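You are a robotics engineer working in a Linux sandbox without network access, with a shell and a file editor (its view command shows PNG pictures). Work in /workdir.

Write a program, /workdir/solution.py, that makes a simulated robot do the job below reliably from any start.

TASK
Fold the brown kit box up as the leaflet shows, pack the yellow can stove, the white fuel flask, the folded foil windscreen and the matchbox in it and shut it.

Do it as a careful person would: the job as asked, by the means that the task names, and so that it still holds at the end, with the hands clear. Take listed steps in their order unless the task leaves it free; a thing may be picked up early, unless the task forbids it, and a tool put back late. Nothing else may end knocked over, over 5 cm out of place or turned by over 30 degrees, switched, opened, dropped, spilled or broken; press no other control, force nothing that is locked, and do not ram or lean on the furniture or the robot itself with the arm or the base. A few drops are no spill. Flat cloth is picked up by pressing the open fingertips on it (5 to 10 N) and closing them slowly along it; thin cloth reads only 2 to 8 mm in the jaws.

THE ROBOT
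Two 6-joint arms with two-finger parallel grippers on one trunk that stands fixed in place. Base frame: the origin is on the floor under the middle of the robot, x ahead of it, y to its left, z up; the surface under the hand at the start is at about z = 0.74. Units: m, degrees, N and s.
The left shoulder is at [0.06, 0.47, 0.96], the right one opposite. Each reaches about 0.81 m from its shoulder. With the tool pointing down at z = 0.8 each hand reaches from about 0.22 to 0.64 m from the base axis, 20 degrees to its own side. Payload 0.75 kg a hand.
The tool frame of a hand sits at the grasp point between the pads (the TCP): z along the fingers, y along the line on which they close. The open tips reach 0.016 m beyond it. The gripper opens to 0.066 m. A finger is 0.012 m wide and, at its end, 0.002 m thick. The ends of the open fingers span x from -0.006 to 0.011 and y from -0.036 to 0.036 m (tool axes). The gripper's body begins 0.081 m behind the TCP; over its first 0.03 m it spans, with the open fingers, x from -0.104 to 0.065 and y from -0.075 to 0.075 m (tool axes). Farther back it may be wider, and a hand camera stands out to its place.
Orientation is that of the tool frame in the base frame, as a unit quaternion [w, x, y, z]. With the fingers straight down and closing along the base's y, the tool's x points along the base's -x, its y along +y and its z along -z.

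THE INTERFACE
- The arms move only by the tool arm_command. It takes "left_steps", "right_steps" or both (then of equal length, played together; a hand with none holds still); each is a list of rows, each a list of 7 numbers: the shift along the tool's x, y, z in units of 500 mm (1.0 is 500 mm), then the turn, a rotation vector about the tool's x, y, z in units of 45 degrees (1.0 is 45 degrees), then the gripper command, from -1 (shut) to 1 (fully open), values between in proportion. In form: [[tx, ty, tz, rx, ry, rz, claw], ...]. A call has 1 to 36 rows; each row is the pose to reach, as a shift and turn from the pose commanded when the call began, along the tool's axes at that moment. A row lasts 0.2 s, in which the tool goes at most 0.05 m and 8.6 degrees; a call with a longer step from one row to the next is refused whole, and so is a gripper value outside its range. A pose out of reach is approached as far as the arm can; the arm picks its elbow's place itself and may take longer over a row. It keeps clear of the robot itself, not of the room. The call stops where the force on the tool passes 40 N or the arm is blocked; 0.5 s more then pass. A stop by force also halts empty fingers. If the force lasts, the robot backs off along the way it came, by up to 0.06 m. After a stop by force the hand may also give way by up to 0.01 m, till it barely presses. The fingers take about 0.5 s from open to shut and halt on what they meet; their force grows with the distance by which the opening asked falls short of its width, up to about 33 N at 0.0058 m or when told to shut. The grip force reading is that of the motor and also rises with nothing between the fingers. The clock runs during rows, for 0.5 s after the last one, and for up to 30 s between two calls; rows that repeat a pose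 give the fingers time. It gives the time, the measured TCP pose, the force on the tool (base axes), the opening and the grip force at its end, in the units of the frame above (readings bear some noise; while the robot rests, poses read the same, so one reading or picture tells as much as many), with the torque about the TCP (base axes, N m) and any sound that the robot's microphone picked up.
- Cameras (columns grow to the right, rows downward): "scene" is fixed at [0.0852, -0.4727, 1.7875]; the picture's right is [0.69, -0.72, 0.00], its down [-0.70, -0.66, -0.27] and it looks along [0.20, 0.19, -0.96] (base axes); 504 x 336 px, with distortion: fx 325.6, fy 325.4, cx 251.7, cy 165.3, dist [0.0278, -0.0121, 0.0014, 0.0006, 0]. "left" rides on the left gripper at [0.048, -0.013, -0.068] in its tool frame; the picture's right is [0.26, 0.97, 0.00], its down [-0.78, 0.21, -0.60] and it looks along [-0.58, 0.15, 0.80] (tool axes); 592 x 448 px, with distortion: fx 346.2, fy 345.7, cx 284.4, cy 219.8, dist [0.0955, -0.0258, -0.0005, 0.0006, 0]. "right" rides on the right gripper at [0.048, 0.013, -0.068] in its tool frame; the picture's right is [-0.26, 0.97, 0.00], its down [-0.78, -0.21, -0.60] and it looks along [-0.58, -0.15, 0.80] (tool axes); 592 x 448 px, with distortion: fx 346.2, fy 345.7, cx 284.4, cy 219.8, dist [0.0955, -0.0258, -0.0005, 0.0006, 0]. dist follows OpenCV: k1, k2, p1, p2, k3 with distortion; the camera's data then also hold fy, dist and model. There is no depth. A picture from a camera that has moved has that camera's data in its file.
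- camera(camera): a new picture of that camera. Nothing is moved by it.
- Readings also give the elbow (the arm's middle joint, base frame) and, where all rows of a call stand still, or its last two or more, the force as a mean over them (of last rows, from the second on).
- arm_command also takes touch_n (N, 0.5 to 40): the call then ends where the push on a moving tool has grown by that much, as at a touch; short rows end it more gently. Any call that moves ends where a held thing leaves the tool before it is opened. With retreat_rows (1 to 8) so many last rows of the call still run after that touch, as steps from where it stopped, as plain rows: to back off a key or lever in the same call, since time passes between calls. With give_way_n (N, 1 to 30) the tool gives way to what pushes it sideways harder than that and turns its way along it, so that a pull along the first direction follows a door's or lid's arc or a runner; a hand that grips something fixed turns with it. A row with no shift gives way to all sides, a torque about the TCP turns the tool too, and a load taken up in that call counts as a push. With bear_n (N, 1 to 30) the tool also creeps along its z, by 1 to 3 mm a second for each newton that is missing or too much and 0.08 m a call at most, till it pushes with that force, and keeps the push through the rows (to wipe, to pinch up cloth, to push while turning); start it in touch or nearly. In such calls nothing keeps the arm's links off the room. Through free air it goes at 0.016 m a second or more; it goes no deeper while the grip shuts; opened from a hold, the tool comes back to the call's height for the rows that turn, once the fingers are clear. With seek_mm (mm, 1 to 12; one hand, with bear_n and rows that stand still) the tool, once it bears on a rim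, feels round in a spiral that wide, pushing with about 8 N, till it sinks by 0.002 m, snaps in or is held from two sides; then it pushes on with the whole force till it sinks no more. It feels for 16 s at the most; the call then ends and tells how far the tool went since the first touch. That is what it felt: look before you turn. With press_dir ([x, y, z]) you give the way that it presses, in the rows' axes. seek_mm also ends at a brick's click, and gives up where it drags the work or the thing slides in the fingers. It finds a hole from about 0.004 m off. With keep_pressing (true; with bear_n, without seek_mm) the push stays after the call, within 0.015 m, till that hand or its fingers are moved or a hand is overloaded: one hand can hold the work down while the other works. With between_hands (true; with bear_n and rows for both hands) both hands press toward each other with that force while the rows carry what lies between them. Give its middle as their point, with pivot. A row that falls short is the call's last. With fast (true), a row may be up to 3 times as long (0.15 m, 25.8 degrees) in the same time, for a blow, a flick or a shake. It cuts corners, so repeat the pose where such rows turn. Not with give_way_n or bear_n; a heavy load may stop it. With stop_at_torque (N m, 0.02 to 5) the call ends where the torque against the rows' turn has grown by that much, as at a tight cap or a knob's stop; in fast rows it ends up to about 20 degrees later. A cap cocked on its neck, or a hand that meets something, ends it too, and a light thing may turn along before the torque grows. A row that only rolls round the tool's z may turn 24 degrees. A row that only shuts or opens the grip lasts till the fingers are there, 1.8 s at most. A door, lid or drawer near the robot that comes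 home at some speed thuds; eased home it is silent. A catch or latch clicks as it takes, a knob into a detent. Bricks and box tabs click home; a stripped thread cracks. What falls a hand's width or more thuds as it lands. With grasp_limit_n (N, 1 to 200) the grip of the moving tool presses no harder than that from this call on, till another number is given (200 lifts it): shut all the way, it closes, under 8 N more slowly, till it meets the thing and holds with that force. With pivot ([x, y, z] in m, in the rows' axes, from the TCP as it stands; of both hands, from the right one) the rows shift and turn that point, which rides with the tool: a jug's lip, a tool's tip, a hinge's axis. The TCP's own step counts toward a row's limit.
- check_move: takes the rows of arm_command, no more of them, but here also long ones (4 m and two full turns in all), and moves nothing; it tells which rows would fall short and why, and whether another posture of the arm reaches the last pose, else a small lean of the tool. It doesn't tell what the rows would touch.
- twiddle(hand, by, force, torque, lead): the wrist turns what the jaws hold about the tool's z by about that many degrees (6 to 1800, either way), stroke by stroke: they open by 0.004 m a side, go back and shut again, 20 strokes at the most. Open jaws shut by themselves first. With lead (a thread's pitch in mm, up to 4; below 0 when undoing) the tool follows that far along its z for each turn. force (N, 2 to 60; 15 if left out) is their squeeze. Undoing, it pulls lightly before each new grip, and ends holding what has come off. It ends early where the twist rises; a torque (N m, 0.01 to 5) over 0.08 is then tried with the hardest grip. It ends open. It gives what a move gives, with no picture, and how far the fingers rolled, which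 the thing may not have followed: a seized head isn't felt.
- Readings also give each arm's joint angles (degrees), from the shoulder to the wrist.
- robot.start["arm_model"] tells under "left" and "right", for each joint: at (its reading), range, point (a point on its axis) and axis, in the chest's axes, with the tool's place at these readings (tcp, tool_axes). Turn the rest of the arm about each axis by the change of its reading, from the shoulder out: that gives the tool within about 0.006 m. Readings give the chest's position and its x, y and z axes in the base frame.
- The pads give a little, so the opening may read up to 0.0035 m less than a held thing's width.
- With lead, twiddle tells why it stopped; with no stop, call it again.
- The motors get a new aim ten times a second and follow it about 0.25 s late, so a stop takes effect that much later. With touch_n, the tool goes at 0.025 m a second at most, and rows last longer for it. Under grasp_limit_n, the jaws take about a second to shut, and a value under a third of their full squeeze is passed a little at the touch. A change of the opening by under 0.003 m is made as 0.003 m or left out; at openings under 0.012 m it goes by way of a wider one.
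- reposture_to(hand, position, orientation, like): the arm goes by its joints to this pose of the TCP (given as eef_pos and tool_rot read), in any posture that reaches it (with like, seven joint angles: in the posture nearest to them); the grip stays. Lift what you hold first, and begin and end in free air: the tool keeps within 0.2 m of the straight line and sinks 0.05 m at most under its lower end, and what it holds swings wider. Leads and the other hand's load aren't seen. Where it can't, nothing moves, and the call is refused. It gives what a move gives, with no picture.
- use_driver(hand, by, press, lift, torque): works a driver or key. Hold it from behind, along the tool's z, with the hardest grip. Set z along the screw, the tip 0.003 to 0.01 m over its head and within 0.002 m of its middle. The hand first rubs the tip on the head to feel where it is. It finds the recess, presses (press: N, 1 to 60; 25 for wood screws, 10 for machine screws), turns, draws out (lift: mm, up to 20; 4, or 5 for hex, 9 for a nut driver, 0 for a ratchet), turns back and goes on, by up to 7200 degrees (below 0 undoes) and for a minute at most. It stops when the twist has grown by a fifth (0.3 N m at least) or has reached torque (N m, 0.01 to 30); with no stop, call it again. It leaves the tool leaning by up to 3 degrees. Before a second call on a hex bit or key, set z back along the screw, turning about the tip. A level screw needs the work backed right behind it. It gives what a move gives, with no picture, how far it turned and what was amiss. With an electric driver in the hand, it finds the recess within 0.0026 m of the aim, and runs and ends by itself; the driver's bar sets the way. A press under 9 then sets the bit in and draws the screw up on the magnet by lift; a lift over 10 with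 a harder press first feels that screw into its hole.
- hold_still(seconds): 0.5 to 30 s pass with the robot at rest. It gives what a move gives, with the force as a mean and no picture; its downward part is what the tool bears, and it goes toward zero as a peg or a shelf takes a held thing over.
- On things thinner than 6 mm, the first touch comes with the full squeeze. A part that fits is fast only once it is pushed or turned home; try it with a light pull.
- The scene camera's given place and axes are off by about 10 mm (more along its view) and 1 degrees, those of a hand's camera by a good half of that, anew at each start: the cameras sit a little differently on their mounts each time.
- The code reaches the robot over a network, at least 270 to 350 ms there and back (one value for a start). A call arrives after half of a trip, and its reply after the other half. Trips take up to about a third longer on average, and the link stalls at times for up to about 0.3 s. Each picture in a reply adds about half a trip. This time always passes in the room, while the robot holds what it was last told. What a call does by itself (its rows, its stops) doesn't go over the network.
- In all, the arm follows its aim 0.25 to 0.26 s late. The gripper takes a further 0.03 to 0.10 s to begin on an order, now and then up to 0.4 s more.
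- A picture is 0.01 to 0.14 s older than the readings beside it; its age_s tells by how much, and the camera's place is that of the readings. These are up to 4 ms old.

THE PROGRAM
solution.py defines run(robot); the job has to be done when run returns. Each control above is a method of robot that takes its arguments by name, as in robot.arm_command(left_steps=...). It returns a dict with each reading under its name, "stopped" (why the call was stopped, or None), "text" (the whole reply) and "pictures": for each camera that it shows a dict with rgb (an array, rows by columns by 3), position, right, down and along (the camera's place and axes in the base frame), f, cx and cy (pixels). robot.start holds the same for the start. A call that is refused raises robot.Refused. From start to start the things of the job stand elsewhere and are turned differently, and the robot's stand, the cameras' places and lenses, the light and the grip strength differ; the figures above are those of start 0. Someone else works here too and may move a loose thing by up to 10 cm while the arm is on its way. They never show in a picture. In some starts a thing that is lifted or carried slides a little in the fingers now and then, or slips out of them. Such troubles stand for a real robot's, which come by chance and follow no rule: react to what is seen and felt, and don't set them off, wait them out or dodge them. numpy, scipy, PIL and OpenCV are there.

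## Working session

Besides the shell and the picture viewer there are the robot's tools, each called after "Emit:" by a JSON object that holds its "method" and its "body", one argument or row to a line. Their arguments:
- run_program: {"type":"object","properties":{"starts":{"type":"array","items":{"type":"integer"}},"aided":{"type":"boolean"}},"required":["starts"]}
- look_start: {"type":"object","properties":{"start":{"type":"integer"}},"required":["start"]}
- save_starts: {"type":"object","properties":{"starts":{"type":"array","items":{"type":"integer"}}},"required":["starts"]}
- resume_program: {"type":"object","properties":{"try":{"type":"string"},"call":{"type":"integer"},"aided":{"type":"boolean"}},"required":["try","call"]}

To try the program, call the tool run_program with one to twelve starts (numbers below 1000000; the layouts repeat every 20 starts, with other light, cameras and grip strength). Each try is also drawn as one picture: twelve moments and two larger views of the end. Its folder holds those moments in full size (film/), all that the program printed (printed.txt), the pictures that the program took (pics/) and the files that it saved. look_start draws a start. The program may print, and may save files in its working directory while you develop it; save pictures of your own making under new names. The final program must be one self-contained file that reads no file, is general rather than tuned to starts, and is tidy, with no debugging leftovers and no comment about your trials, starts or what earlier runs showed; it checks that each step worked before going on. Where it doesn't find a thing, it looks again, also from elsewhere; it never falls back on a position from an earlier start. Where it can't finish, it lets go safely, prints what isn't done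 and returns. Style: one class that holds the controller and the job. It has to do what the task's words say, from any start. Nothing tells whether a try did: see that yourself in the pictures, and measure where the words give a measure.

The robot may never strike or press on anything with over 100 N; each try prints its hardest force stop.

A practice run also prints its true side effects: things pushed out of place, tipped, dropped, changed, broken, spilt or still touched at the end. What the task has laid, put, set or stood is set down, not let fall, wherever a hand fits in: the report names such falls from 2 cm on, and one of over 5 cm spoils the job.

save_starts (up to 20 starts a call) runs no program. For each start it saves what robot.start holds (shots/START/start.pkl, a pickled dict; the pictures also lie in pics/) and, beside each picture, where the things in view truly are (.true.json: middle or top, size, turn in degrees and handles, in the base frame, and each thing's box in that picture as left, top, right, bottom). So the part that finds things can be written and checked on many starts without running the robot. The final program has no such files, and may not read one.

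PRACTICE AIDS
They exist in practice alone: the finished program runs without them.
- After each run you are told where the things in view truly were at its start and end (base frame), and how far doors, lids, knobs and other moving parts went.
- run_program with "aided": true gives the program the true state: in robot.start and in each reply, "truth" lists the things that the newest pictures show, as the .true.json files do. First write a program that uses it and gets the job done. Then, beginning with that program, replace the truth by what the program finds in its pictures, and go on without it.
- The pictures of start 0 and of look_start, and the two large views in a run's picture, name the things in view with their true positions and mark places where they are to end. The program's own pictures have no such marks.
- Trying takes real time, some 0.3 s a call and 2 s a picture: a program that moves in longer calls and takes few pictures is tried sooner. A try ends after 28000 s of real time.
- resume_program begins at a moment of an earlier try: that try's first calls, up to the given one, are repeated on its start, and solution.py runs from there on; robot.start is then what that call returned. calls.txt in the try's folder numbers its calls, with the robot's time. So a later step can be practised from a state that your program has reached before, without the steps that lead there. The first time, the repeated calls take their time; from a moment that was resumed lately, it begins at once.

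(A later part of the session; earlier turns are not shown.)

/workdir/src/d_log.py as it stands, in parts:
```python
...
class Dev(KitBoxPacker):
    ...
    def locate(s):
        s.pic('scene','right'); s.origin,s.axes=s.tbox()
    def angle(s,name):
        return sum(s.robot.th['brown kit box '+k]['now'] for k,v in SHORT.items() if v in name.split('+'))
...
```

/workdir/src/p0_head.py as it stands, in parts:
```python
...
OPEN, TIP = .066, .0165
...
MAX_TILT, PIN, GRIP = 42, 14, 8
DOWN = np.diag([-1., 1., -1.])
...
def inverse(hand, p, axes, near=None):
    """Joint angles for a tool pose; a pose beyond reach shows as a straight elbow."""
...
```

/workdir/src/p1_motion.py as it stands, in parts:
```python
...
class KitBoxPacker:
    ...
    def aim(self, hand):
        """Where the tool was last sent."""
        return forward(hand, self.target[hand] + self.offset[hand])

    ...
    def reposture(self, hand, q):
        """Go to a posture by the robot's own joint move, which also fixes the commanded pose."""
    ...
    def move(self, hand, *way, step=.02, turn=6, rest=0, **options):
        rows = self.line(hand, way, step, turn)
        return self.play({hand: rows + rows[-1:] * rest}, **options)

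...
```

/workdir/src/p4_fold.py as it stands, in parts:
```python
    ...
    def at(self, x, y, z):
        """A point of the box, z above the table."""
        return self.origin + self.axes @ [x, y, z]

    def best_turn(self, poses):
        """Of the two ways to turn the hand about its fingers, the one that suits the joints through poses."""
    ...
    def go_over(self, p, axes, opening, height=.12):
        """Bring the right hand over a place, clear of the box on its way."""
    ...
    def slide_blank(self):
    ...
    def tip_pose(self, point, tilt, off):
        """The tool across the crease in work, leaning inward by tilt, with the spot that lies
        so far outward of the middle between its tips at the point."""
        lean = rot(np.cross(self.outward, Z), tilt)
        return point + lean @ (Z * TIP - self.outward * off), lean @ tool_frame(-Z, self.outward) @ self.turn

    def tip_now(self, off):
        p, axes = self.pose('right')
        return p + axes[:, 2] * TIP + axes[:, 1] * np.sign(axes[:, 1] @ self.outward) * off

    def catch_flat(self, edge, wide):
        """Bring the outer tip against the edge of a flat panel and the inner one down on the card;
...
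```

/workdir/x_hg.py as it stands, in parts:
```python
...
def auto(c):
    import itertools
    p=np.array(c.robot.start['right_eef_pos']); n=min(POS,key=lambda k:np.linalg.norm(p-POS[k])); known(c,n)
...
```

```bash
cd /workdir; ls; cat src/p0_head.py; cat src/p1_motion.py
```

```text
dev.py
e1.py
e2.py
e3.py
e4.py
e5.py
e6.py
e7.py
e8.py
e9.py
last.sh
lay.py
lg.py
mk.sh
pics
runs
shots
show.py
sim.py
solution.py
src
start0
t2.py
t3.py
t_track.py
v
x_hg.py
x_kin.py
x_lib.py
"""Fold a roll-end mailer box, pack four goods in it and shut it."""
import cv2
import numpy as np
from scipy.ndimage import gaussian_filter1d
from scipy.spatial.transform import Rotation

# ---- arms: waist, shoulder, elbow, forearm roll, wrist pitch, tool roll (degrees)
HANDS = ('left', 'right')
SHOULDER = {'left': np.array([.06, .47, .96]), 'right': np.array([.06, -.47, .96])}
MIRROR = {'left': np.array([-1, 1, 1, -1, 1, -1]), 'right': np.ones(6)}
UPPER, FORE, HAND = np.hypot(.06, .3), .3, .1998
BEND = np.degrees(np.arctan2(.06, .3))
Q_LOW = np.array([-170, -95, 24, -168, -100, -168])
Q_HIGH = np.array([170, 67, 172, 168, 122, 168])
FRICTION = np.array([.2, .52, .5, .14, .15, .3])     # how far each joint trails its command
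STIFFNESS = np.array([1.4, 4.5, 4., .4, .8, .3])     # N m per degree
OPEN, TIP = .066, .0165
TABLE, CARD = .74, .003
WORK_PLACE = np.array([.415, -.385, TABLE])
MAX_TILT, PIN, GRIP = 42, 14, 8
DOWN = np.diag([-1., 1., -1.])
X, Y, Z = np.eye(3)


def rot(axis, degrees):
    c, s = np.cos(np.radians(degrees)), np.sin(np.radians(degrees))
    x, y, z = axis
    k = np.array([[0, -z, y], [z, 0, -x], [-y, x, 0]])
    return np.eye(3) + s * k + (1 - c) * k @ k


def from_rotvec(v):
    return Rotation.from_rotvec(v).as_matrix()


def to_rotvec(m):
    return Rotation.from_matrix(m).as_rotvec()


def unit(v):
    return np.asarray(v, float) / np.linalg.norm(v)


def tool_frame(along, closing):
    """Tool axes from the direction of the fingers and the line on which they close."""
    z = unit(along)
    y = unit(closing - z * np.dot(closing, z))
    return np.array([np.cross(y, z), y, z]).T


def links(hand, q):
    """Tool pose, and a point and the axis of each joint."""
    a = rot(Z, q[0])
    elbow = SHOULDER[hand] + a @ rot(Y, q[1]) @ [.06, 0, .3]
    b = a @ rot(Y, q[1] + q[2] - 90)
    wrist = elbow + b[:, 0] * FORE
    c = b @ rot(X, q[3]) @ rot(Y, q[4])
    axes = c @ rot(X, q[5]) @ rot(Y, 90)
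    return (wrist + axes[:, 2] * HAND, axes,
            np.array([SHOULDER[hand], SHOULDER[hand], elbow, wrist, wrist, wrist]),
            np.array([a[:, 2], a[:, 1], a[:, 1], b[:, 0], c[:, 1], c[:, 0]]))


def forward(hand, q):
    return links(hand, q)[:2]


def inverse(hand, p, axes, near=None):
    """Joint angles for a tool pose; a pose beyond reach shows as a straight elbow."""
    w = p - axes[:, 2] * HAND - SHOULDER[hand]
    d = np.clip(np.linalg.norm(w), .02, UPPER + FORE - 1e-5)
    waist = np.degrees(np.arctan2(w[1], w[0]))
    inner = np.degrees(np.arccos((UPPER ** 2 + FORE ** 2 - d * d) / (2 * UPPER * FORE)))
    lift = np.degrees(np.arccos((UPPER ** 2 + d * d - FORE ** 2) / (2 * UPPER * d)))
    shoulder = 90 - np.degrees(np.arctan2(w[2], np.hypot(w[0], w[1]))) - lift - BEND
    elbow = 180 - inner + BEND
    m = (rot(Z, waist) @ rot(Y, shoulder + elbow - 90)).T @ axes @ rot(Y, -90)
    wrist = np.degrees([np.arctan2(m[1, 0], -m[2, 0]), np.arccos(np.clip(m[0, 0], -1, 1)),
                        np.arctan2(m[0, 1], m[0, 2])])
    if near is not None:
        both = np.array([wrist, wrist * [1, -1, 1] + [180, 0, 180]])
        both = (both - near[3:] + 180) % 360 - 180 + near[3:]
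        wrist = both[np.abs(both - near[3:]).sum(1).argmin()]
    return np.array([waist, shoulder, elbow, *wrist])


def joint_margin(q):
    return np.minimum(q - Q_LOW, Q_HIGH - q).min(-1)


def gravity_sag(hand, q):
    """How far the joints hang below their command."""
    _, axes, points, joint_axes = links(hand, q)
    masses = [((points[1] + points[2]) / 2, .8, 1), ((points[2] + points[3]) / 2, .9, 2),
              (points[3] + axes[:, 2] * .09, .9, 5)]
    torque = np.array([sum(joint_axes[j] @ np.cross(c - points[j], -9.8 * m * Z)
                           for c, m, last in masses if j <= last) for j in range(6)])
    return torque * [0, .08, .15, .7, .25, 0]


class Trouble(Exception):
    """A step did not work."""


class KitBoxPacker:
    def __init__(self, robot):
        self.robot = robot
        self.reply = robot.start
        self.offset = {h: np.zeros(6) for h in HANDS}    # true joint angles less their readings
        self.command, self.target, self.lag, self.trim, self.push, self.opening = {}, {}, {}, {}, {}, {}
        self.adrift = set(HANDS)                         # hands whose commanded pose is known only roughly
        for hand in HANDS:
            self.resync(hand)
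            self.opening[hand] = OPEN

    # ------------------------------------------------------------------ motion
    def read_pose(self, hand):
        w, x, y, z = self.reply[hand + '_tool_rot']
        return np.array(self.reply[hand + '_eef_pos']), Rotation.from_quat([x, y, z, w]).as_matrix()

    def read_joints(self, hand):
        coarse = np.delete(self.reply[hand + '_joint angles'], 2) * MIRROR[hand]
        return inverse(hand, self.read_pose(hand)[0], forward(hand, coarse)[1], coarse)

    def pose(self, hand):
        """Where the tool truly is."""
        return forward(hand, self.read_joints(hand) + self.offset[hand])

    def aim(self, hand):
        """Where the tool was last sent."""
        return forward(hand, self.target[hand] + self.offset[hand])

    def resync(self, hand):
        self.command[hand] = self.read_pose(hand)
        self.target[hand] = self.read_joints(hand)
        self.lag[hand], self.trim[hand], self.push[hand] = np.zeros(6), np.zeros(6), np.zeros(3)

    def reposture(self, hand, q):
        """Go to a posture by the robot's own joint move, which also fixes the commanded pose."""
        p, axes = forward(hand, q)
        x, y, z, w = Rotation.from_matrix(axes).as_quat()
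        self.reply = self.robot.reposture_to(hand=hand, position=list(p), orientation=[w, x, y, z],
                                             like=list(np.insert(q * MIRROR[hand], 2, 0)))
        self.resync(hand)
        self.command[hand] = p, axes
        self.adrift.discard(hand)

    def line(self, hand, way, step, turn):
        """Rows (joints, opening, push) through the poses of way; None keeps a value."""
        (p0, r0), q = self.aim(hand), self.target[hand] + self.offset[hand]
        opening, push0, rows = self.opening[hand], self.push[hand], []
        for point in way:
            p, r, wide, push = (*point, None, None, None)[:4]
            p, r = p0 if p is None else np.asarray(p, float), r0 if r is None else r
            opening = opening if wide is None else wide
            push = push0 if push is None else np.asarray(push, float)
            v = to_rotvec(r0.T @ r)
            n = int(max(np.linalg.norm(p - p0) / step, np.degrees(np.linalg.norm(v)) / turn,
                        np.linalg.norm(push - push0) / 4)) + 1
            for s in np.arange(1, n + 1) / n:
                q = inverse(hand, p0 + s * (p - p0), r0 @ from_rotvec(s * v), q)
                rows.append((q - self.offset[hand], opening, push0 + s * (push - push0)))
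            p0, r0, push0 = p, r, push
        return rows

    def commanded(self, hand, q, push):
        """The pose to command so that the joints come to rest at q and the tips push as asked."""
        self.lag[hand] = np.clip(self.lag[hand] + 4 * (q - self.target[hand]), -FRICTION, FRICTION)
        self.target[hand], self.push[hand] = q, push
        p, axes, points, joint_axes = links(hand, q)
        torque = (joint_axes * np.cross(p + axes[:, 2] * TIP - points, push)).sum(1)
        return forward(hand, q + self.lag[hand] + self.trim[hand] - gravity_sag(hand, q) + torque / STIFFNESS)

    def play(self, rows, **options):
        """Send rows (a list for each hand); returns why the robot stopped early, or None."""
        count = max(map(len, rows.values()))
        queue = {}
        for hand, own in rows.items():
            if min(joint_margin(q) for q, _, _ in own) < -4:
                raise Trouble(f'a move is beyond the reach of the {hand} arm')
            own = own + own[-1:] * (count - len(own))
            queue[hand] = [(*self.commanded(hand, q, push), wide) for q, wide, push in own]
        queue = self.subdivide(queue)
        while next(iter(queue.values())):
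            steps, last = {}, {}
            for hand, poses in queue.items():
                p0, r0 = self.command[hand]
                steps[hand] = [[*(r0.T @ (p - p0) / .5), *np.degrees(to_rotvec(r0.T @ r)) / 45,
                                float(np.clip(2 * wide / OPEN - 1, -1, 1))] for p, r, wide in poses[:36]]
            n = min(next((i for i, row in enumerate(own) if np.linalg.norm(row[3:6]) > 3.6), 36)
                    for own in steps.values())
            self.reply = self.robot.arm_command(**{h + '_steps': own[:n] for h, own in steps.items()}, **options)
            for hand, poses in queue.items():
                *self.command[hand], self.opening[hand] = poses[:n][-1]
                del poses[:n]
            short = next((f'{key}: {self.reply[key]}' for key in self.reply if 'out of reach' in key), None)
            if self.reply['stopped'] or short:
                for hand in queue:
                    self.resync(hand)
                    self.adrift.add(hand)
                return self.reply['stopped'] or short
        return None

    def subdivide(self, queue):
        """Split the rows that are longer than the robot takes."""
        out = {hand: [] for hand in queue}
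        before = {hand: self.command[hand] for hand in queue}
        for row in zip(*queue.values()):
            steps = {hand: (p - before[hand][0], to_rotvec(before[hand][1].T @ r), wide)
                     for hand, (p, r, wide) in zip(queue, row)}
            n = 1 + int(max(max(np.linalg.norm(d) / .048, np.linalg.norm(v) / .146) for d, v, _ in steps.values()))
            for hand, (d, v, wide) in steps.items():
                p0, r0 = before[hand]
                out[hand] += [(p0 + d * s, r0 @ from_rotvec(v * s), wide) for s in np.arange(1, n + 1) / n]
                before[hand] = out[hand][-1][:2]
        return out

    def move(self, hand, *way, step=.02, turn=6, rest=0, **options):
        rows = self.line(hand, way, step, turn)
        return self.play({hand: rows + rows[-1:] * rest}, **options)

    def swing(self, hand, p, axes, opening=None):
        """Go to a pose along a straight line in joint space."""
        q0, q1 = self.target[hand], inverse(hand, np.asarray(p, float), axes) - self.offset[hand]
        p0, r0 = forward(hand, q0)
        n = 1 + int(max(np.abs(q1 - q0).max() / 7, np.linalg.norm(p - p0) / .04))
        wide = self.opening[hand] if opening is None else opening
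        return self.play({hand: [(q0 + (q1 - q0) * s, wide, np.zeros(3)) for s in np.arange(1, n + 1) / n]})

    def settle(self, hand, tolerance=.001, tries=3):
        """In free air, work off what the tool is left off its aim by the joints' friction."""
        for _ in range(tries):
            miss = self.target[hand] - self.read_joints(hand)
            if np.linalg.norm(self.aim(hand)[0] - self.pose(hand)[0]) < tolerance:
                break
            off = np.abs(miss) > .04
            turned = off & (miss * self.lag[hand] < 0)
            self.trim[hand] += np.where(off & ~turned, miss, 0)
            self.lag[hand] = np.where(off, np.sign(miss) * FRICTION, self.lag[hand])
            self.move(hand, (None,), rest=1)
```

```bash
cd /workdir; cat src/p4_fold.py; cat src/d_log.py; cat x_hg.py; cat e7.py; cat e9.py; cat mk.sh last.sh
```

```text
    # ------------------------------------------------------------------ folding
    def at(self, x, y, z):
        """A point of the box, z above the table."""
        return self.origin + self.axes @ [x, y, z]

    def best_turn(self, poses):
        """Of the two ways to turn the hand about its fingers, the one that suits the joints through poses."""
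        options = []
        for flip in (np.eye(3), rot(Z, 180)):
            q, margin = None, np.inf
            for p, r in poses:
                q = inverse('right', p, r @ flip, q)
                margin = min(margin, joint_margin(q))
            roll = inverse('right', poses[0][0], poses[0][1] @ flip)[5] - self.target['right'][5]
            options.append((min(margin, 25) - abs(roll) / 50, flip))
        return max(options, key=lambda option: option[0])[1]

    def go_over(self, p, axes, opening, height=.12):
        """Bring the right hand over a place, clear of the box on its way."""
        now, r = self.aim('right')
        if now[2] < TABLE + height - .005:
            self.move('right', ([*now[:2], TABLE + height], r), step=.03)
        self.swing('right', [*p[:2], max(p[2], TABLE + height)], axes, opening)
        if 'right' in self.adrift:
            self.reposture('right', self.target['right'])

    def press(self, p, axes, force):
        """Set the tips down and bear on them; returns how much higher than aimed they came to rest."""
        self.move('right', (p + Z * .004, axes))
        self.move('right', (p, axes, None, -Z * 4), step=.003, rest=1)
        rise = self.pose('right')[0][2] - p[2]
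        self.move('right', (p + Z * rise, axes, None, -Z * force), rest=1)
        return self.pose('right')[0][2] - p[2]

    def slide_blank(self):
        for _ in range(4):
            shift, turn = WORK_PLACE - self.origin, -np.degrees(to_rotvec(self.axes)[2])
            if np.linalg.norm(shift) < .012 and abs(turn) < 3:
                return
            spot = np.array([0, -.05, CARD + TIP])
            p, r = self.at(*spot), self.axes @ DOWN
            self.go_over(p, r, OPEN)
            rise = self.press(p, r, 12)
            goal = WORK_PLACE + spot + Z * rise
            self.move('right', (goal + unit(shift) * .012, rot(Z, turn) @ r), step=.012, turn=3, rest=1)
            self.say('slid')
            self.move('right', (self.pose('right')[0], None, None, np.zeros(3)), (goal + Z * .1,))
            self.locate()

    def tip_pose(self, point, tilt, off):
        """The tool across the crease in work, leaning inward by tilt, with the spot that lies
        so far outward of the middle between its tips at the point."""
        lean = rot(np.cross(self.outward, Z), tilt)
        return point + lean @ (Z * TIP - self.outward * off), lean @ tool_frame(-Z, self.outward) @ self.turn

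    def tip_now(self, off):
        p, axes = self.pose('right')
        return p + axes[:, 2] * TIP + axes[:, 1] * np.sign(axes[:, 1] @ self.outward) * off

    def catch_flat(self, edge, wide):
        """Bring the outer tip against the edge of a flat panel and the inner one down on the card;
        returns the tilt at which both bear."""
        about, tilt = np.cross(self.outward, Z), -6
        spot = edge + self.outward * .006
        self.move('right', (*self.tip_pose(spot + Z * .01, tilt, wide / 2), wide))
        self.move('right', (*self.tip_pose(spot, tilt, wide / 2), None, -Z * 3), step=.003, rest=1)
        spot = edge - self.outward * .005 + Z * (self.tip_now(wide / 2) - edge)[2]
        for lift in (.0005, .0015, .0025):
            self.move('right', (*self.tip_pose(spot + Z * lift, tilt, wide / 2), None, np.zeros(3)), step=.004, rest=1)
            if (self.tip_now(wide / 2) - spot) @ self.outward < .003:
                break
        self.tips('pushed')
        spot[:2] = self.tip_now(wide / 2)[:2]
        self.move('right', (*self.tip_pose(spot, tilt, wide / 2), None, -Z * PIN), rest=1)
        self.tips('pressed')
        first = self.reply['right_wrist_torque'] @ about
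        while tilt < 1 and first - self.reply['right_wrist_torque'] @ about < .45:
            tilt += .5
            self.move('right', self.tip_pose(spot, tilt, wide / 2), rest=1)
        self.tips(f'level {tilt}')
        self.pin = spot - rot(about, tilt) @ self.outward * wide
        return tilt

    def catch_raised(self, edge, wide):
        """Bring the outer finger against the edge of a raised panel and the inner tip down on the card."""
        spot = edge + Z * (CARD + .003)
        self.move('right', (*self.tip_pose(spot + self.outward * .007, 0, wide / 2), wide))
        self.move('right', self.tip_pose(spot - self.outward * .002, 0, wide / 2), step=.004)
        self.pin = edge + Z * CARD - self.outward * (wide + .002)
        self.pin[2] += self.press(*self.tip_pose(self.pin, 0, -wide / 2), PIN)
        self.tips('pressed')
        return 0

    def stroke(self, hinge, length, angle, goal):
        """Pin the card inside the crease, catch the panel's edge and swing it up toward the goal angle."""
        def span(degrees, tilt):
            """The opening at which the outer finger meets the panel."""
            a, t = np.radians([degrees, tilt])
            if degrees - tilt < 90:
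                return inside * np.cos(t) + length * np.cos(a - t) + CARD / 2 * np.sin(a - t)
            return (inside * np.sin(a) + CARD * (.5 - .5 * np.cos(a))) / np.sin(a - t)

        flat, inside = angle < 7, 0
        reach = span(angle, 0)
        inside = .01 if flat else min(OPEN - .002 - reach, .035)
        wide, edge = reach + inside, hinge + self.outward * reach
        self.turn = np.eye(3)
        self.turn = self.best_turn([self.tip_pose(edge, t, 0) for t in range(0, MAX_TILT + 1, 6)])
        self.go_over(*self.tip_pose(edge + self.outward * .007, 0, wide / 2), wide)
        tilt = self.catch_flat(edge, wide) if flat else self.catch_raised(edge, wide)
        for _ in range(3):
            self.move('right', (*self.tip_pose(self.pin, tilt, .0005 - wide / 2), wide - .006), grasp_limit_n=GRIP, rest=3)
            if self.reply['right_finger_force'] > 3 or inside < .007:
                break
            inside, wide = inside - .005, wide - .005
        inside += np.clip(self.reply['right_width'] + .001 - wide, -.005, 0)
        wide = reach + inside
        self.tips('closed')
        way = [(0, t, wide) for t in np.arange(tilt + .5, .5, .5)] if flat else []
        steepest = min(MAX_TILT, np.degrees(np.arcsin(min(.55 * length / inside, 1))))
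        goal = min(goal, 90 + steepest + np.degrees(np.arcsin(min((inside * np.cos(np.radians(steepest)) - CARD) / length, 1))))
        up_the_finger = length * np.sin(np.radians(angle))
        for degrees in np.linspace(angle, goal, int((goal - angle) / 5) + 2)[1:]:
            x, z = inside + length * np.cos(np.radians(degrees)), length * np.sin(np.radians(degrees))
            rolling = np.degrees(np.arctan2(z, x) - np.arcsin(min(up_the_finger / np.hypot(x, z), 1)))
            if rolling > steepest and degrees - steepest < 52:
                break
            tilt = min(max(tilt, rolling if degrees - tilt < 60 else 0, degrees - 65), steepest)
            way.append((degrees, tilt, span(degrees, tilt)))
        for part in np.array_split(way, 1 if flat else (len(way) + 7) // 8):
            rows = [(*self.tip_pose(self.pin, t, .0005 - w / 2), w - (.008 if a - t < 55 else .005)) for a, t, w in part]
            self.move('right', *rows, turn=4, rest=1, grasp_limit_n=GRIP if part[-1][0] < 110 else 20)
            angle, tilt, wide = part[-1]
            self.say(f' to {angle:.0f} tilt {tilt:.0f} w {wide*1e3:.0f}')
        if goal > 20:
            self.reply = self.robot.hold_still(seconds=8)
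        wide = self.reply['right_width']
        self.move('right', *[(*self.tip_pose(self.pin, tilt * (1 - s), -w / 2), w, -Z * 6)
                             for s, w in zip(np.linspace(0, 1, 12), np.linspace(wide, OPEN, 12))][1:], turn=4)
        self.move('right', (*self.tip_pose(self.pin + Z * .005, 0, -OPEN / 2), None, np.zeros(3)),
                  self.tip_pose(self.pin + Z * .01 + self.outward * .004, 0, -OPEN / 2),
                  self.tip_pose(self.pin + Z * .08 + self.outward * .004, 0, -OPEN / 2))
        self.say(' released')

    def fold_up(self, name, crease, outward, length, rest, goal):
        """Fold the panel of that length up from the crease, stroke by stroke, till it rests at that angle."""
        for _ in range(8):
            self.locate()
            angle = self.angle(name)
            if angle > rest:
                return
            self.outward = self.axes @ outward
            self.stroke(self.at(*crease, 0), length, max(angle, 0), goal)
        raise Trouble(f'the {name} does not stay up')

    def fold_ear(self, side, end):
        self.locate()
        lean = rot(Y, side * (90 - self.angle('SL' if side > 0 else 'SR')))
        hinge = self.at(side * .0965, end * .0935, CARD / 2)

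        def pose(degrees, height=.027):
            r = self.axes @ lean @ rot(Z, side * end * degrees)
            return hinge + r @ [0, end * .035, height + TIP], r @ tool_frame(-Z, X) @ turn

        turn = np.eye(3)
        turn = self.best_turn([pose(a) for a in range(0, 136, 15)])
        self.go_over(*pose(0, .08), .04)
        self.move('right', pose(0, .08), pose(0))
        self.move('right', (None, None, 0), grasp_limit_n=20, rest=2)
        self.move('right', *[pose(a) for a in np.linspace(0, 135, 19)], turn=8, rest=1)
        self.say(' ear folded')
        self.reply = self.robot.hold_still(seconds=8)
        self.move('right', *[pose(a) for a in np.linspace(135, 85, 8)], turn=8)
        self.move('right', (None, None, .03), rest=1)
        self.move('right', pose(85, .08))
        self.say(' ear released')
import pickle
SHORT={'front wall':'F','wall top':'T','inner wall':'I','right side':'SR','left side':'SL','right front ear':'eRF','left front ear':'eLF','right back ear':'eRB','left back ear':'eLB','back wall':'B','lid':'L','left lid wing':'wL','right lid wing':'wR','lid flap':'fl'}
class Spy:
    def __init__(s,robot):
        s.r=robot; s.start=robot.start; s.Refused=robot.Refused; s.log=[dict(robot.start,call='start',n=0)]; s.th={}; s.shown={}; s.out=open('out.txt','w'); s.note(robot.start); s.owner=None
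    def note(s,o):
        s.last=o
        for t in o.get('truth') or []: s.th[t['name']]=t
    def __getattr__(s,name):
        f=getattr(s.r,name)
        def g(**k):
            o=f(**k); s.note(o); s.log.append(dict(o,call=name,n=len(s.log),args={a:b for a,b in k.items() if not a.endswith('steps')},snap=s.owner.snap() if s.owner else None)); return o
        return g
    def angles(s):
        return ' '.join(f"{SHORT[t['name'][14:]]}={t['now']:.0f}" for t in sorted(s.last.get('truth') or [],key=lambda t:list(SHORT).index(t['name'][14:]) if t['name'][14:] in SHORT else 0) if 'now' in t and t['name'][14:] in SHORT and abs(t['now'])>1.4 and (abs(t['now']-s.shown.get(t['name'],0))>1.2 and not s.shown.update({t['name']:t['now']})))
class Dev(KitBoxPacker):
    def snap(s): return dict(target=dict(s.target),command=dict(s.command),offset=dict(s.offset))
    def tbox(s):
        t=s.robot.th['brown kit box']; return np.array([*t['centre'][:2],.74]),rot(Z,t['yaw']-180)
    def say(s,tag='',h='right'):
        o=s.reply; t=s.robot.th.get('brown kit box',dict(centre=[0]*3,yaw=0,tilt=0)); e=(s.pose(h)[0]-s.aim(h)[0])*1e3
        ex=[f'{k}:{v}' for k,v in o.items() if k not in s.robot.start and 'allow a turn' not in k and 'mean' not in k and 'so far' not in k]
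        f=lambda v,n=0:'['+' '.join(f'{a:.{n}f}' for a in v)+']'
        print(f"#{len(s.robot.log)-1} {tag} t{o['t']:.0f} {h[0]} e{f(e,1)} F{f(o[h+'_contact_force'])} w{o[h+'_width']*1e3:.1f}/{o[h+'_finger_force']:.0f} box{f(np.array(t['centre'])*1e3)}{(t['yaw'])%360-180:.0f}/{t['tilt']}",s.robot.angles(),o['stopped'] or '',*ex,file=s.robot.out,flush=True)
    def tips(s,tag):
        p,r=s.pose('right'); w=s.reply['right_width']; n=s.outward; o,B=s.tbox(); i,u=s.tip_now(-w/2)-o,s.tip_now(w/2)-o
        print(f"  {tag} t{np.degrees(np.arcsin(r[:,2]@n)):.1f} q{s.reply['right_wrist_torque']@np.cross(n,Z):.1f} F{s.reply['right_contact_force'][2]:.0f} i{i@n*1e3:.1f},{i[2]*1e3:.1f} o{u@n*1e3:.1f},{u[2]*1e3:.1f} g{s.reply['right_finger_force']:.0f}",'STOP' if s.reply['stopped'] else '',end=';',file=s.robot.out)
    def locate(s):
        s.pic('scene','right'); s.origin,s.axes=s.tbox()
    def angle(s,name):
        return sum(s.robot.th['brown kit box '+k]['now'] for k,v in SHORT.items() if v in name.split('+'))
    def pic(s,*cams):
        for c in cams: s.robot.camera(camera=c)
def run(robot):
    spy=Spy(robot); c=Dev(spy); spy.owner=c
    try: job(c)
    finally: pickle.dump(spy.log,open('log.pkl','wb'))
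class Hg:
    """hinge helper: H point, n outward, a axis"""
    def __init__(s,c,H,n,flip=1):
        o,B=c.tbox(); s.H=o+B@np.array(H); s.n=B@np.array(n,float); s.a=np.cross(s.n,Z); s.R0=tool_frame(-Z,flip*s.n)
    def tip(s,d,z,phi,off):   # the point 'off' outward of the tool axis at the tips goes to (d,z) from the hinge
        Q=rot(s.a,phi); R=Q@s.R0
        return s.H+s.n*d+Z*z-Q@(s.n*off-Z*TIP),R
    def pol(s,th,r,phi,off): return s.tip(r*np.cos(np.radians(th)),r*np.sin(np.radians(th)),phi,off)
    def face(s,th,r): return s.pol(th,r,th-90,0)
def arc(f,a,b): return [f(t) for t in np.linspace(a,b,int(abs(b-a)/5)+2)]
OFF={17:([1.66,.04,-.31,-3.89,.5,1.74],[-.28,1.23,-1.24,1.26,1.06,.57]),6:([-.93,-.26,-.09,1.64,1.38,-1.55],[.07,.25,.12,-.29,-1.56,.28]),12:([-.63,-.25,-.04,1.13,.16,-1.5],[-.73,.72,-.21,1.32,-1.22,-1.5])}
def known(c,n): c.offset['right'],c.offset['left']=map(np.array,OFF[n])
def auto(c):
    import itertools
    p=np.array(c.robot.start['right_eef_pos']); n=min(POS,key=lambda k:np.linalg.norm(p-POS[k])); known(c,n)
POS={6: [0.3341, -0.1132, 1.0238], 12: [0.4149, -0.2472, 1.0274], 17: [0.3967, -0.2802, 1.0192]}
def job(c):
    known(c,17); h='right'
    c.reposture(h,inverse(h,np.array([.36,-.40,.95]),DOWN)); c.locate()
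    c.slide_blank()
    c.fold_up('SL',(.0965,.03),X,.0525,78,150)
    c.slide_blank()
    c.fold_up('SR',(-.0965,.03),-X,.0525,78,150)
    c.slide_blank()
    for side,end in((1,1),(1,-1),(-1,-1),(-1,1)): c.fold_ear(side,end)
    c.go_over(c.at(0,0,.2),DOWN,OPEN); c.pic('right','scene'); c.say('end')
def job(c):
    global PIN
    auto(c); h='right'
    c.reposture(h,inverse(h,np.array([.36,-.40,.95]),DOWN)); c.locate()
    c.tips=lambda t:None
    panels=[('SL',(.149,.03),X,.0525),('wL',(.1345,-.25),X,.0425),('fl',(0,-.3775),-Y,.0455)]
    V=[dict(osc=1),dict(lean=25),dict(fast=1)]
    for (name,edge,outward,L),v in zip(panels,V):
        lim=9; ins=.009; PIN=18
        c.locate(); c.slide_blank(); c.outward=c.axes@outward; wide=L+ins; edge=c.at(*edge,0)
        c.turn=np.eye(3); c.turn=c.best_turn([c.tip_pose(edge,t,0) for t in range(0,43,6)])
        c.turn=c.turn@rot(Y,v.get('lean',0))
        c.go_over(*c.tip_pose(edge+c.outward*.007,0,wide/2),wide)
        tilt=c.catch_flat(edge+Z*.006*np.sin(np.radians(abs(v.get('lean',0)))),wide)
        c.move(h,(*c.tip_pose(c.pin,tilt,.0005-wide/2),wide-.007),grasp_limit_n=9,rest=3)
        q=lambda:f"q{c.reply['right_wrist_torque']@np.cross(c.outward,Z):.1f} F{c.reply['right_contact_force'][2]:.0f} h{c.tip_now(wide/2)[2]*1e3-740:.1f} w{c.reply['right_width']*1e3:.1f}/{c.reply['right_finger_force']:.0f}"
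        print(name,v,f"tilt {tilt}",q(),end=' ',file=c.robot.out)
        P=lambda t:c.tip_pose(c.pin,t,.0005-wide/2)
        def rep(tag): print(f"{tag}:{c.reply['right_width']*1e3:.1f}/{c.reply['right_finger_force']:.0f} {c.angle(name):.1f} F{np.round(c.reply['right_contact_force']).astype(int)}",end=' | ',file=c.robot.out)
        c.move(h,P(0),turn=.5)
        if 'osc' in v:
            for k in range(4): c.move(h,P(7),P(2),P(7),P(2),P(7),turn=2,rest=1); rep('osc')
            for t in (8,9,10,11,12,13,14,15,16,18,20,22,24):
                c.move(h,P(t),rest=1); rep(t)
                if c.angle(name)<t: break
                c.reply=c.robot.hold_still(seconds=12); rep('h')
                if c.angle(name)<t: break
        elif 'fast' in v:
            c.move(h,P(4),turn=2); c.move(h,P(36),turn=8.1,rest=1); rep('fast')
        else:
          for t in [4,8,12,16,20,24,28,32,36]:
            c.move(h,P(t),turn=2,rest=1); rep(t)
            if c.angle(name)<t-2: break
        print(file=c.robot.out)
        c.move(h,(None,None,OPEN),(c.aim(h)[0]+Z*.05,None,None,np.zeros(3)),rest=1)
    c.robot.out.flush()
#!/bin/bash
cd /workdir; cat src/p[0-8]*.py src/d_log.py x_hg.py $1 > solution.py; python3 -c "import ast;ast.parse(open('solution.py').read())"
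#!/bin/bash
cd /workdir; n=$(ls runs | tail -1 | cut -c1-3); for d in runs/${n}_*; do echo == $d; cat $d/out.txt; done
```

```bash
cd /workdir
cat > e9.py <<'E'
def job(c):
    global PIN
    auto(c); h='right'
    c.reposture(h,inverse(h,np.array([.36,-.40,.95]),DOWN)); c.locate()
    c.tips=lambda t:None
    panels=[('SL',(.149,.03),X,.0525),('wL',(.1345,-.25),X,.0425),('fl',(0,-.3775),-Y,.0455)]
    V=[dict(d=.0007),dict(d=.0007),dict(d=.0007)]
    for (name,edge,outward,L),v in zip(panels,V):
        ins=.009; PIN=16
        c.locate(); c.slide_blank(); c.outward=c.axes@outward; wide=L+ins; edge=c.at(*edge,0)
        c.turn=np.eye(3); c.turn=c.best_turn([c.tip_pose(edge,t,0) for t in range(0,43,6)])
        c.go_over(*c.tip_pose(edge+c.outward*.007,0,wide/2),wide)
        tilt=c.catch_flat(edge,wide)
        c.move(h,(*c.tip_pose(c.pin,tilt,.0005-wide/2),wide-.007),grasp_limit_n=7,rest=3)
        print(name,v,f"tilt {tilt}",end=' ',file=c.robot.out)
        P=lambda t:c.tip_pose(c.pin-c.outward*(.008+v['d']*t),t,.0005-wide/2)
        def rep(tag): print(f"{tag}:{c.reply['right_width']*1e3:.1f}/{c.reply['right_finger_force']:.0f} {c.angle(name):.1f} d{(c.pin-c.tip_now(-wide/2))@c.outward*1e3:.1f} F{np.round(c.reply['right_contact_force']).astype(int)}",end=' | ',file=c.robot.out)
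        c.move(h,P(0),turn=.5)
        for t in [4,8,12,16,20,24,28,32,36]:
            c.move(h,P(t),turn=2,rest=1); rep(t)
            if c.angle(name)<t-2: break
        print(file=c.robot.out)
        c.move(h,(None,None,OPEN),(c.aim(h)[0]+Z*.05,None,None,np.zeros(3)),rest=1)
    c.robot.out.flush()
E
./mk.sh e9.py
```

```text
(no output)
```

Emit:
{"method": "run_program", "body": {
  "starts": [17],
  "aided": true
}}

```text
start 17: the program ran to its end; ended at 171 s after 97 calls; force stops 0; side effects: none; picture: runs/032_start17/film.png
truly, at the start (base frame, m): brown kit box middle [0.409, -0.329, 0.741], turned -179.0 degrees; yellow can stove middle [0.402, -0.044, 0.772], turned 110.0 degrees; brown kit box inside top [0.409, -0.331, 0.743], turned -179.0 degrees; white fuel flask middle [0.473, 0.025, 0.761], turned 110.0 degrees; folded foil windscreen middle [0.553, 0.054, 0.758], turned 110.0 degrees; matchbox middle [0.373, 0.036, 0.757], turned -160.0 degrees; brown kit box front wall middle [0.407, -0.206, 0.741], turned to -0.0 degrees (shut 90.0, open 0.0); brown kit box wall top middle [0.406, -0.176, 0.741], turned to -0.0 degrees (shut 90.0, open 0.0); brown kit box right side middle [0.286, -0.331, 0.741], turned to 0.0 degrees (shut 90.0, open 0.0); brown kit box inner wall middle [0.405, -0.146, 0.741], turned to -0.0 degrees (shut 90.0, open 0.0); brown kit box right front ear middle [0.284, -0.209, 0.741], turned to -0.0 degrees (shut 90.0, open 0.0); brown kit box left side middle [0.532, -0.326, 0.741], turned to 0.0 degrees (shut 90.0, open 0.0); brown kit box left front ear middle [0.53, -0.204, 0.741], turned to -0.0 degrees (shut 90.0, open 0.0); brown kit box back wall middle [0.412, -0.452, 0.741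], turned to -0.0 degrees (shut 90.0, open 0.0); brown kit box right back ear middle [0.289, -0.454, 0.741], turned to 0.0 degrees (shut 90.0, open 0.0); brown kit box left back ear middle [0.535, -0.449, 0.741], turned to 0.0 degrees (shut 90.0, open 0.0)
truly, at the end (base frame, m): brown kit box middle [0.429, -0.353, 0.742], turned 176.0 degrees; yellow can stove middle [0.402, -0.044, 0.772], turned 110.0 degrees; brown kit box inside top [0.429, -0.354, 0.743], turned 176.0 degrees; white fuel flask middle [0.473, 0.025, 0.761], turned 110.0 degrees; folded foil windscreen middle [0.553, 0.054, 0.758], turned 110.0 degrees; matchbox middle [0.373, 0.036, 0.757], turned -160.0 degrees; brown kit box lid flap middle [0.403, -0.706, 0.743], turned to 5.2 degrees (shut 90.0, open 0.0); brown kit box lid middle [0.412, -0.593, 0.741], turned to -0.0 degrees (shut 90.0, open 0.0); brown kit box left lid wing middle [0.524, -0.605, 0.742], turned to 0.1 degrees (shut 90.0, open 0.0); brown kit box right lid wing middle [0.299, -0.588, 0.742], turned to 0.1 degrees (shut 90.0, open 0.0); brown kit box back wall middle [0.42, -0.476, 0.741], turned to -0.0 degrees (shut 90.0, open 0.0); green camp t-shirt middle [0.661, -0.71, 0.775], its own corners (two of the hem, then the upper outer ends) [[0.742, -0.715, 0.742], [0.666, -0.733, 0.741], [0.645, -0.612, 0.741], [0.722, -0.783, 0.743]], the middle of its top edge [0.569, -0.657, 0.742], 17% lying open; brown kit box left back ear middle [0.543, -0.484, 0.742], turned to 0.0 degrees (shut 90.0, open 0.0); brown kit box right back ear middle [0.298, -0.466, 0.742], turned to 0.1 degrees (shut 90.0, open 0.0); kit goods board middle [0.468, 0.023, 0.75], turned 110.0 degrees; brown kit box left side middle [0.552, -0.362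, 0.742], turned to 0.1 degrees (shut 90.0, open 0.0)
truly, parts that move: brown kit box front wall turns from 90 (shut) to 0 (open) degrees: -0 at the start, -0 to -0 on the way, 0 at the end; brown kit box wall top turns from 90 (shut) to 0 (open) degrees: -0 at the start, -0 to -0 on the way, 0 at the end; brown kit box right side turns from 90 (shut) to 0 (open) degrees: 0 at the start, 0 to 0 on the way, 0 at the end; brown kit box inner wall turns from 90 (shut) to 0 (open) degrees: -0 at the start, -0 to -0 on the way, 0 at the end; brown kit box right front ear turns from 90 (shut) to 0 (open) degrees: -0 at the start, -0 to -0 on the way, 0 at the end; brown kit box left side turns from 90 (shut) to 0 (open) degrees: 0 at the start, 0 to 7.9 on the way, 0.1 at the end; brown kit box left front ear turns from 90 (shut) to 0 (open) degrees: -0 at the start, -0 to -0 on the way, 0 at the end; brown kit box back wall turns from 90 (shut) to 0 (open) degrees: -0 at the start, -0 to -0 on the way, -0 at the end
```

```bash
cd /workdir; ./last.sh
```

```text
== runs/032_start17
#10 slid t12 r e[-3.1 11.0 -0.4] F[1 6 11] w65.3/0 box[415 -368 741]1/0  
#18 slid t24 r e[-1.8 10.2 -0.0] F[4 7 11] w65.1/0 box[416 -384 741]1/0  
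SL {'d': 0.0007} tilt -3.0 4:58.9/6 7.9 d8.9 F[12  2 12] | 8:55.4/0 0.0 d13.7 F[11  1 12] | 
#45 slid t74 r e[-7.9 -1.0 0.1] F[-17 -2 26] w65.8/0 box[420 -384 741]1/0  
wL {'d': 0.0007} tilt -3.0 4:49.9/5 8.2 d7.8 F[12 -2 13] | 8:49.5/4 12.1 d11.8 F[12 -3 13] | 12:44.4/0 0.0 d15.2 F[10 -2 12] | 
#74 slid t128 r e[-7.5 7.2 -0.4] F[-16 4 26] w66.0/0 box[420 -382 741]-2/0  
fl {'d': 0.0007} tilt -3.0 4:52.7/7 8.8 d2.8 F[  6 -10  12] | 8:52.4/5 13.4 d5.1 F[  4 -10  13] | 12:52.2/5 17.9 d7.1 F[  6 -10  12] | 16:49.7/6 20.1 d12.0 F[ 2 -7 11] | 20:46.5/0 5.2 d14.1 F[ 4 -7 11] | 
```

```bash
cd /workdir; python3 - <<'E'
s=open('e9.py').read()
s=s.replace("V=[dict(d=.0007),dict(d=.0007),dict(d=.0007)]","V=[dict(d=-.0003,o=-.004,g=7)]*3")
s=s.replace("(.008+v['d']*t)","(v['o']+v['d']*t)").replace("grasp_limit_n=7","grasp_limit_n=v['g']")
s=s.replace("F{np.round(c.reply['right_contact_force']).astype(int)}","F{c.reply['right_contact_force']@c.outward:.0f},{c.reply['right_contact_force'][2]:.0f} h{c.tip_now(-wide/2)[2]*1e3-740:.1f}")
open('e9.py','w').write(s)
E
./mk.sh e9.py
```

```text
(no output)
```

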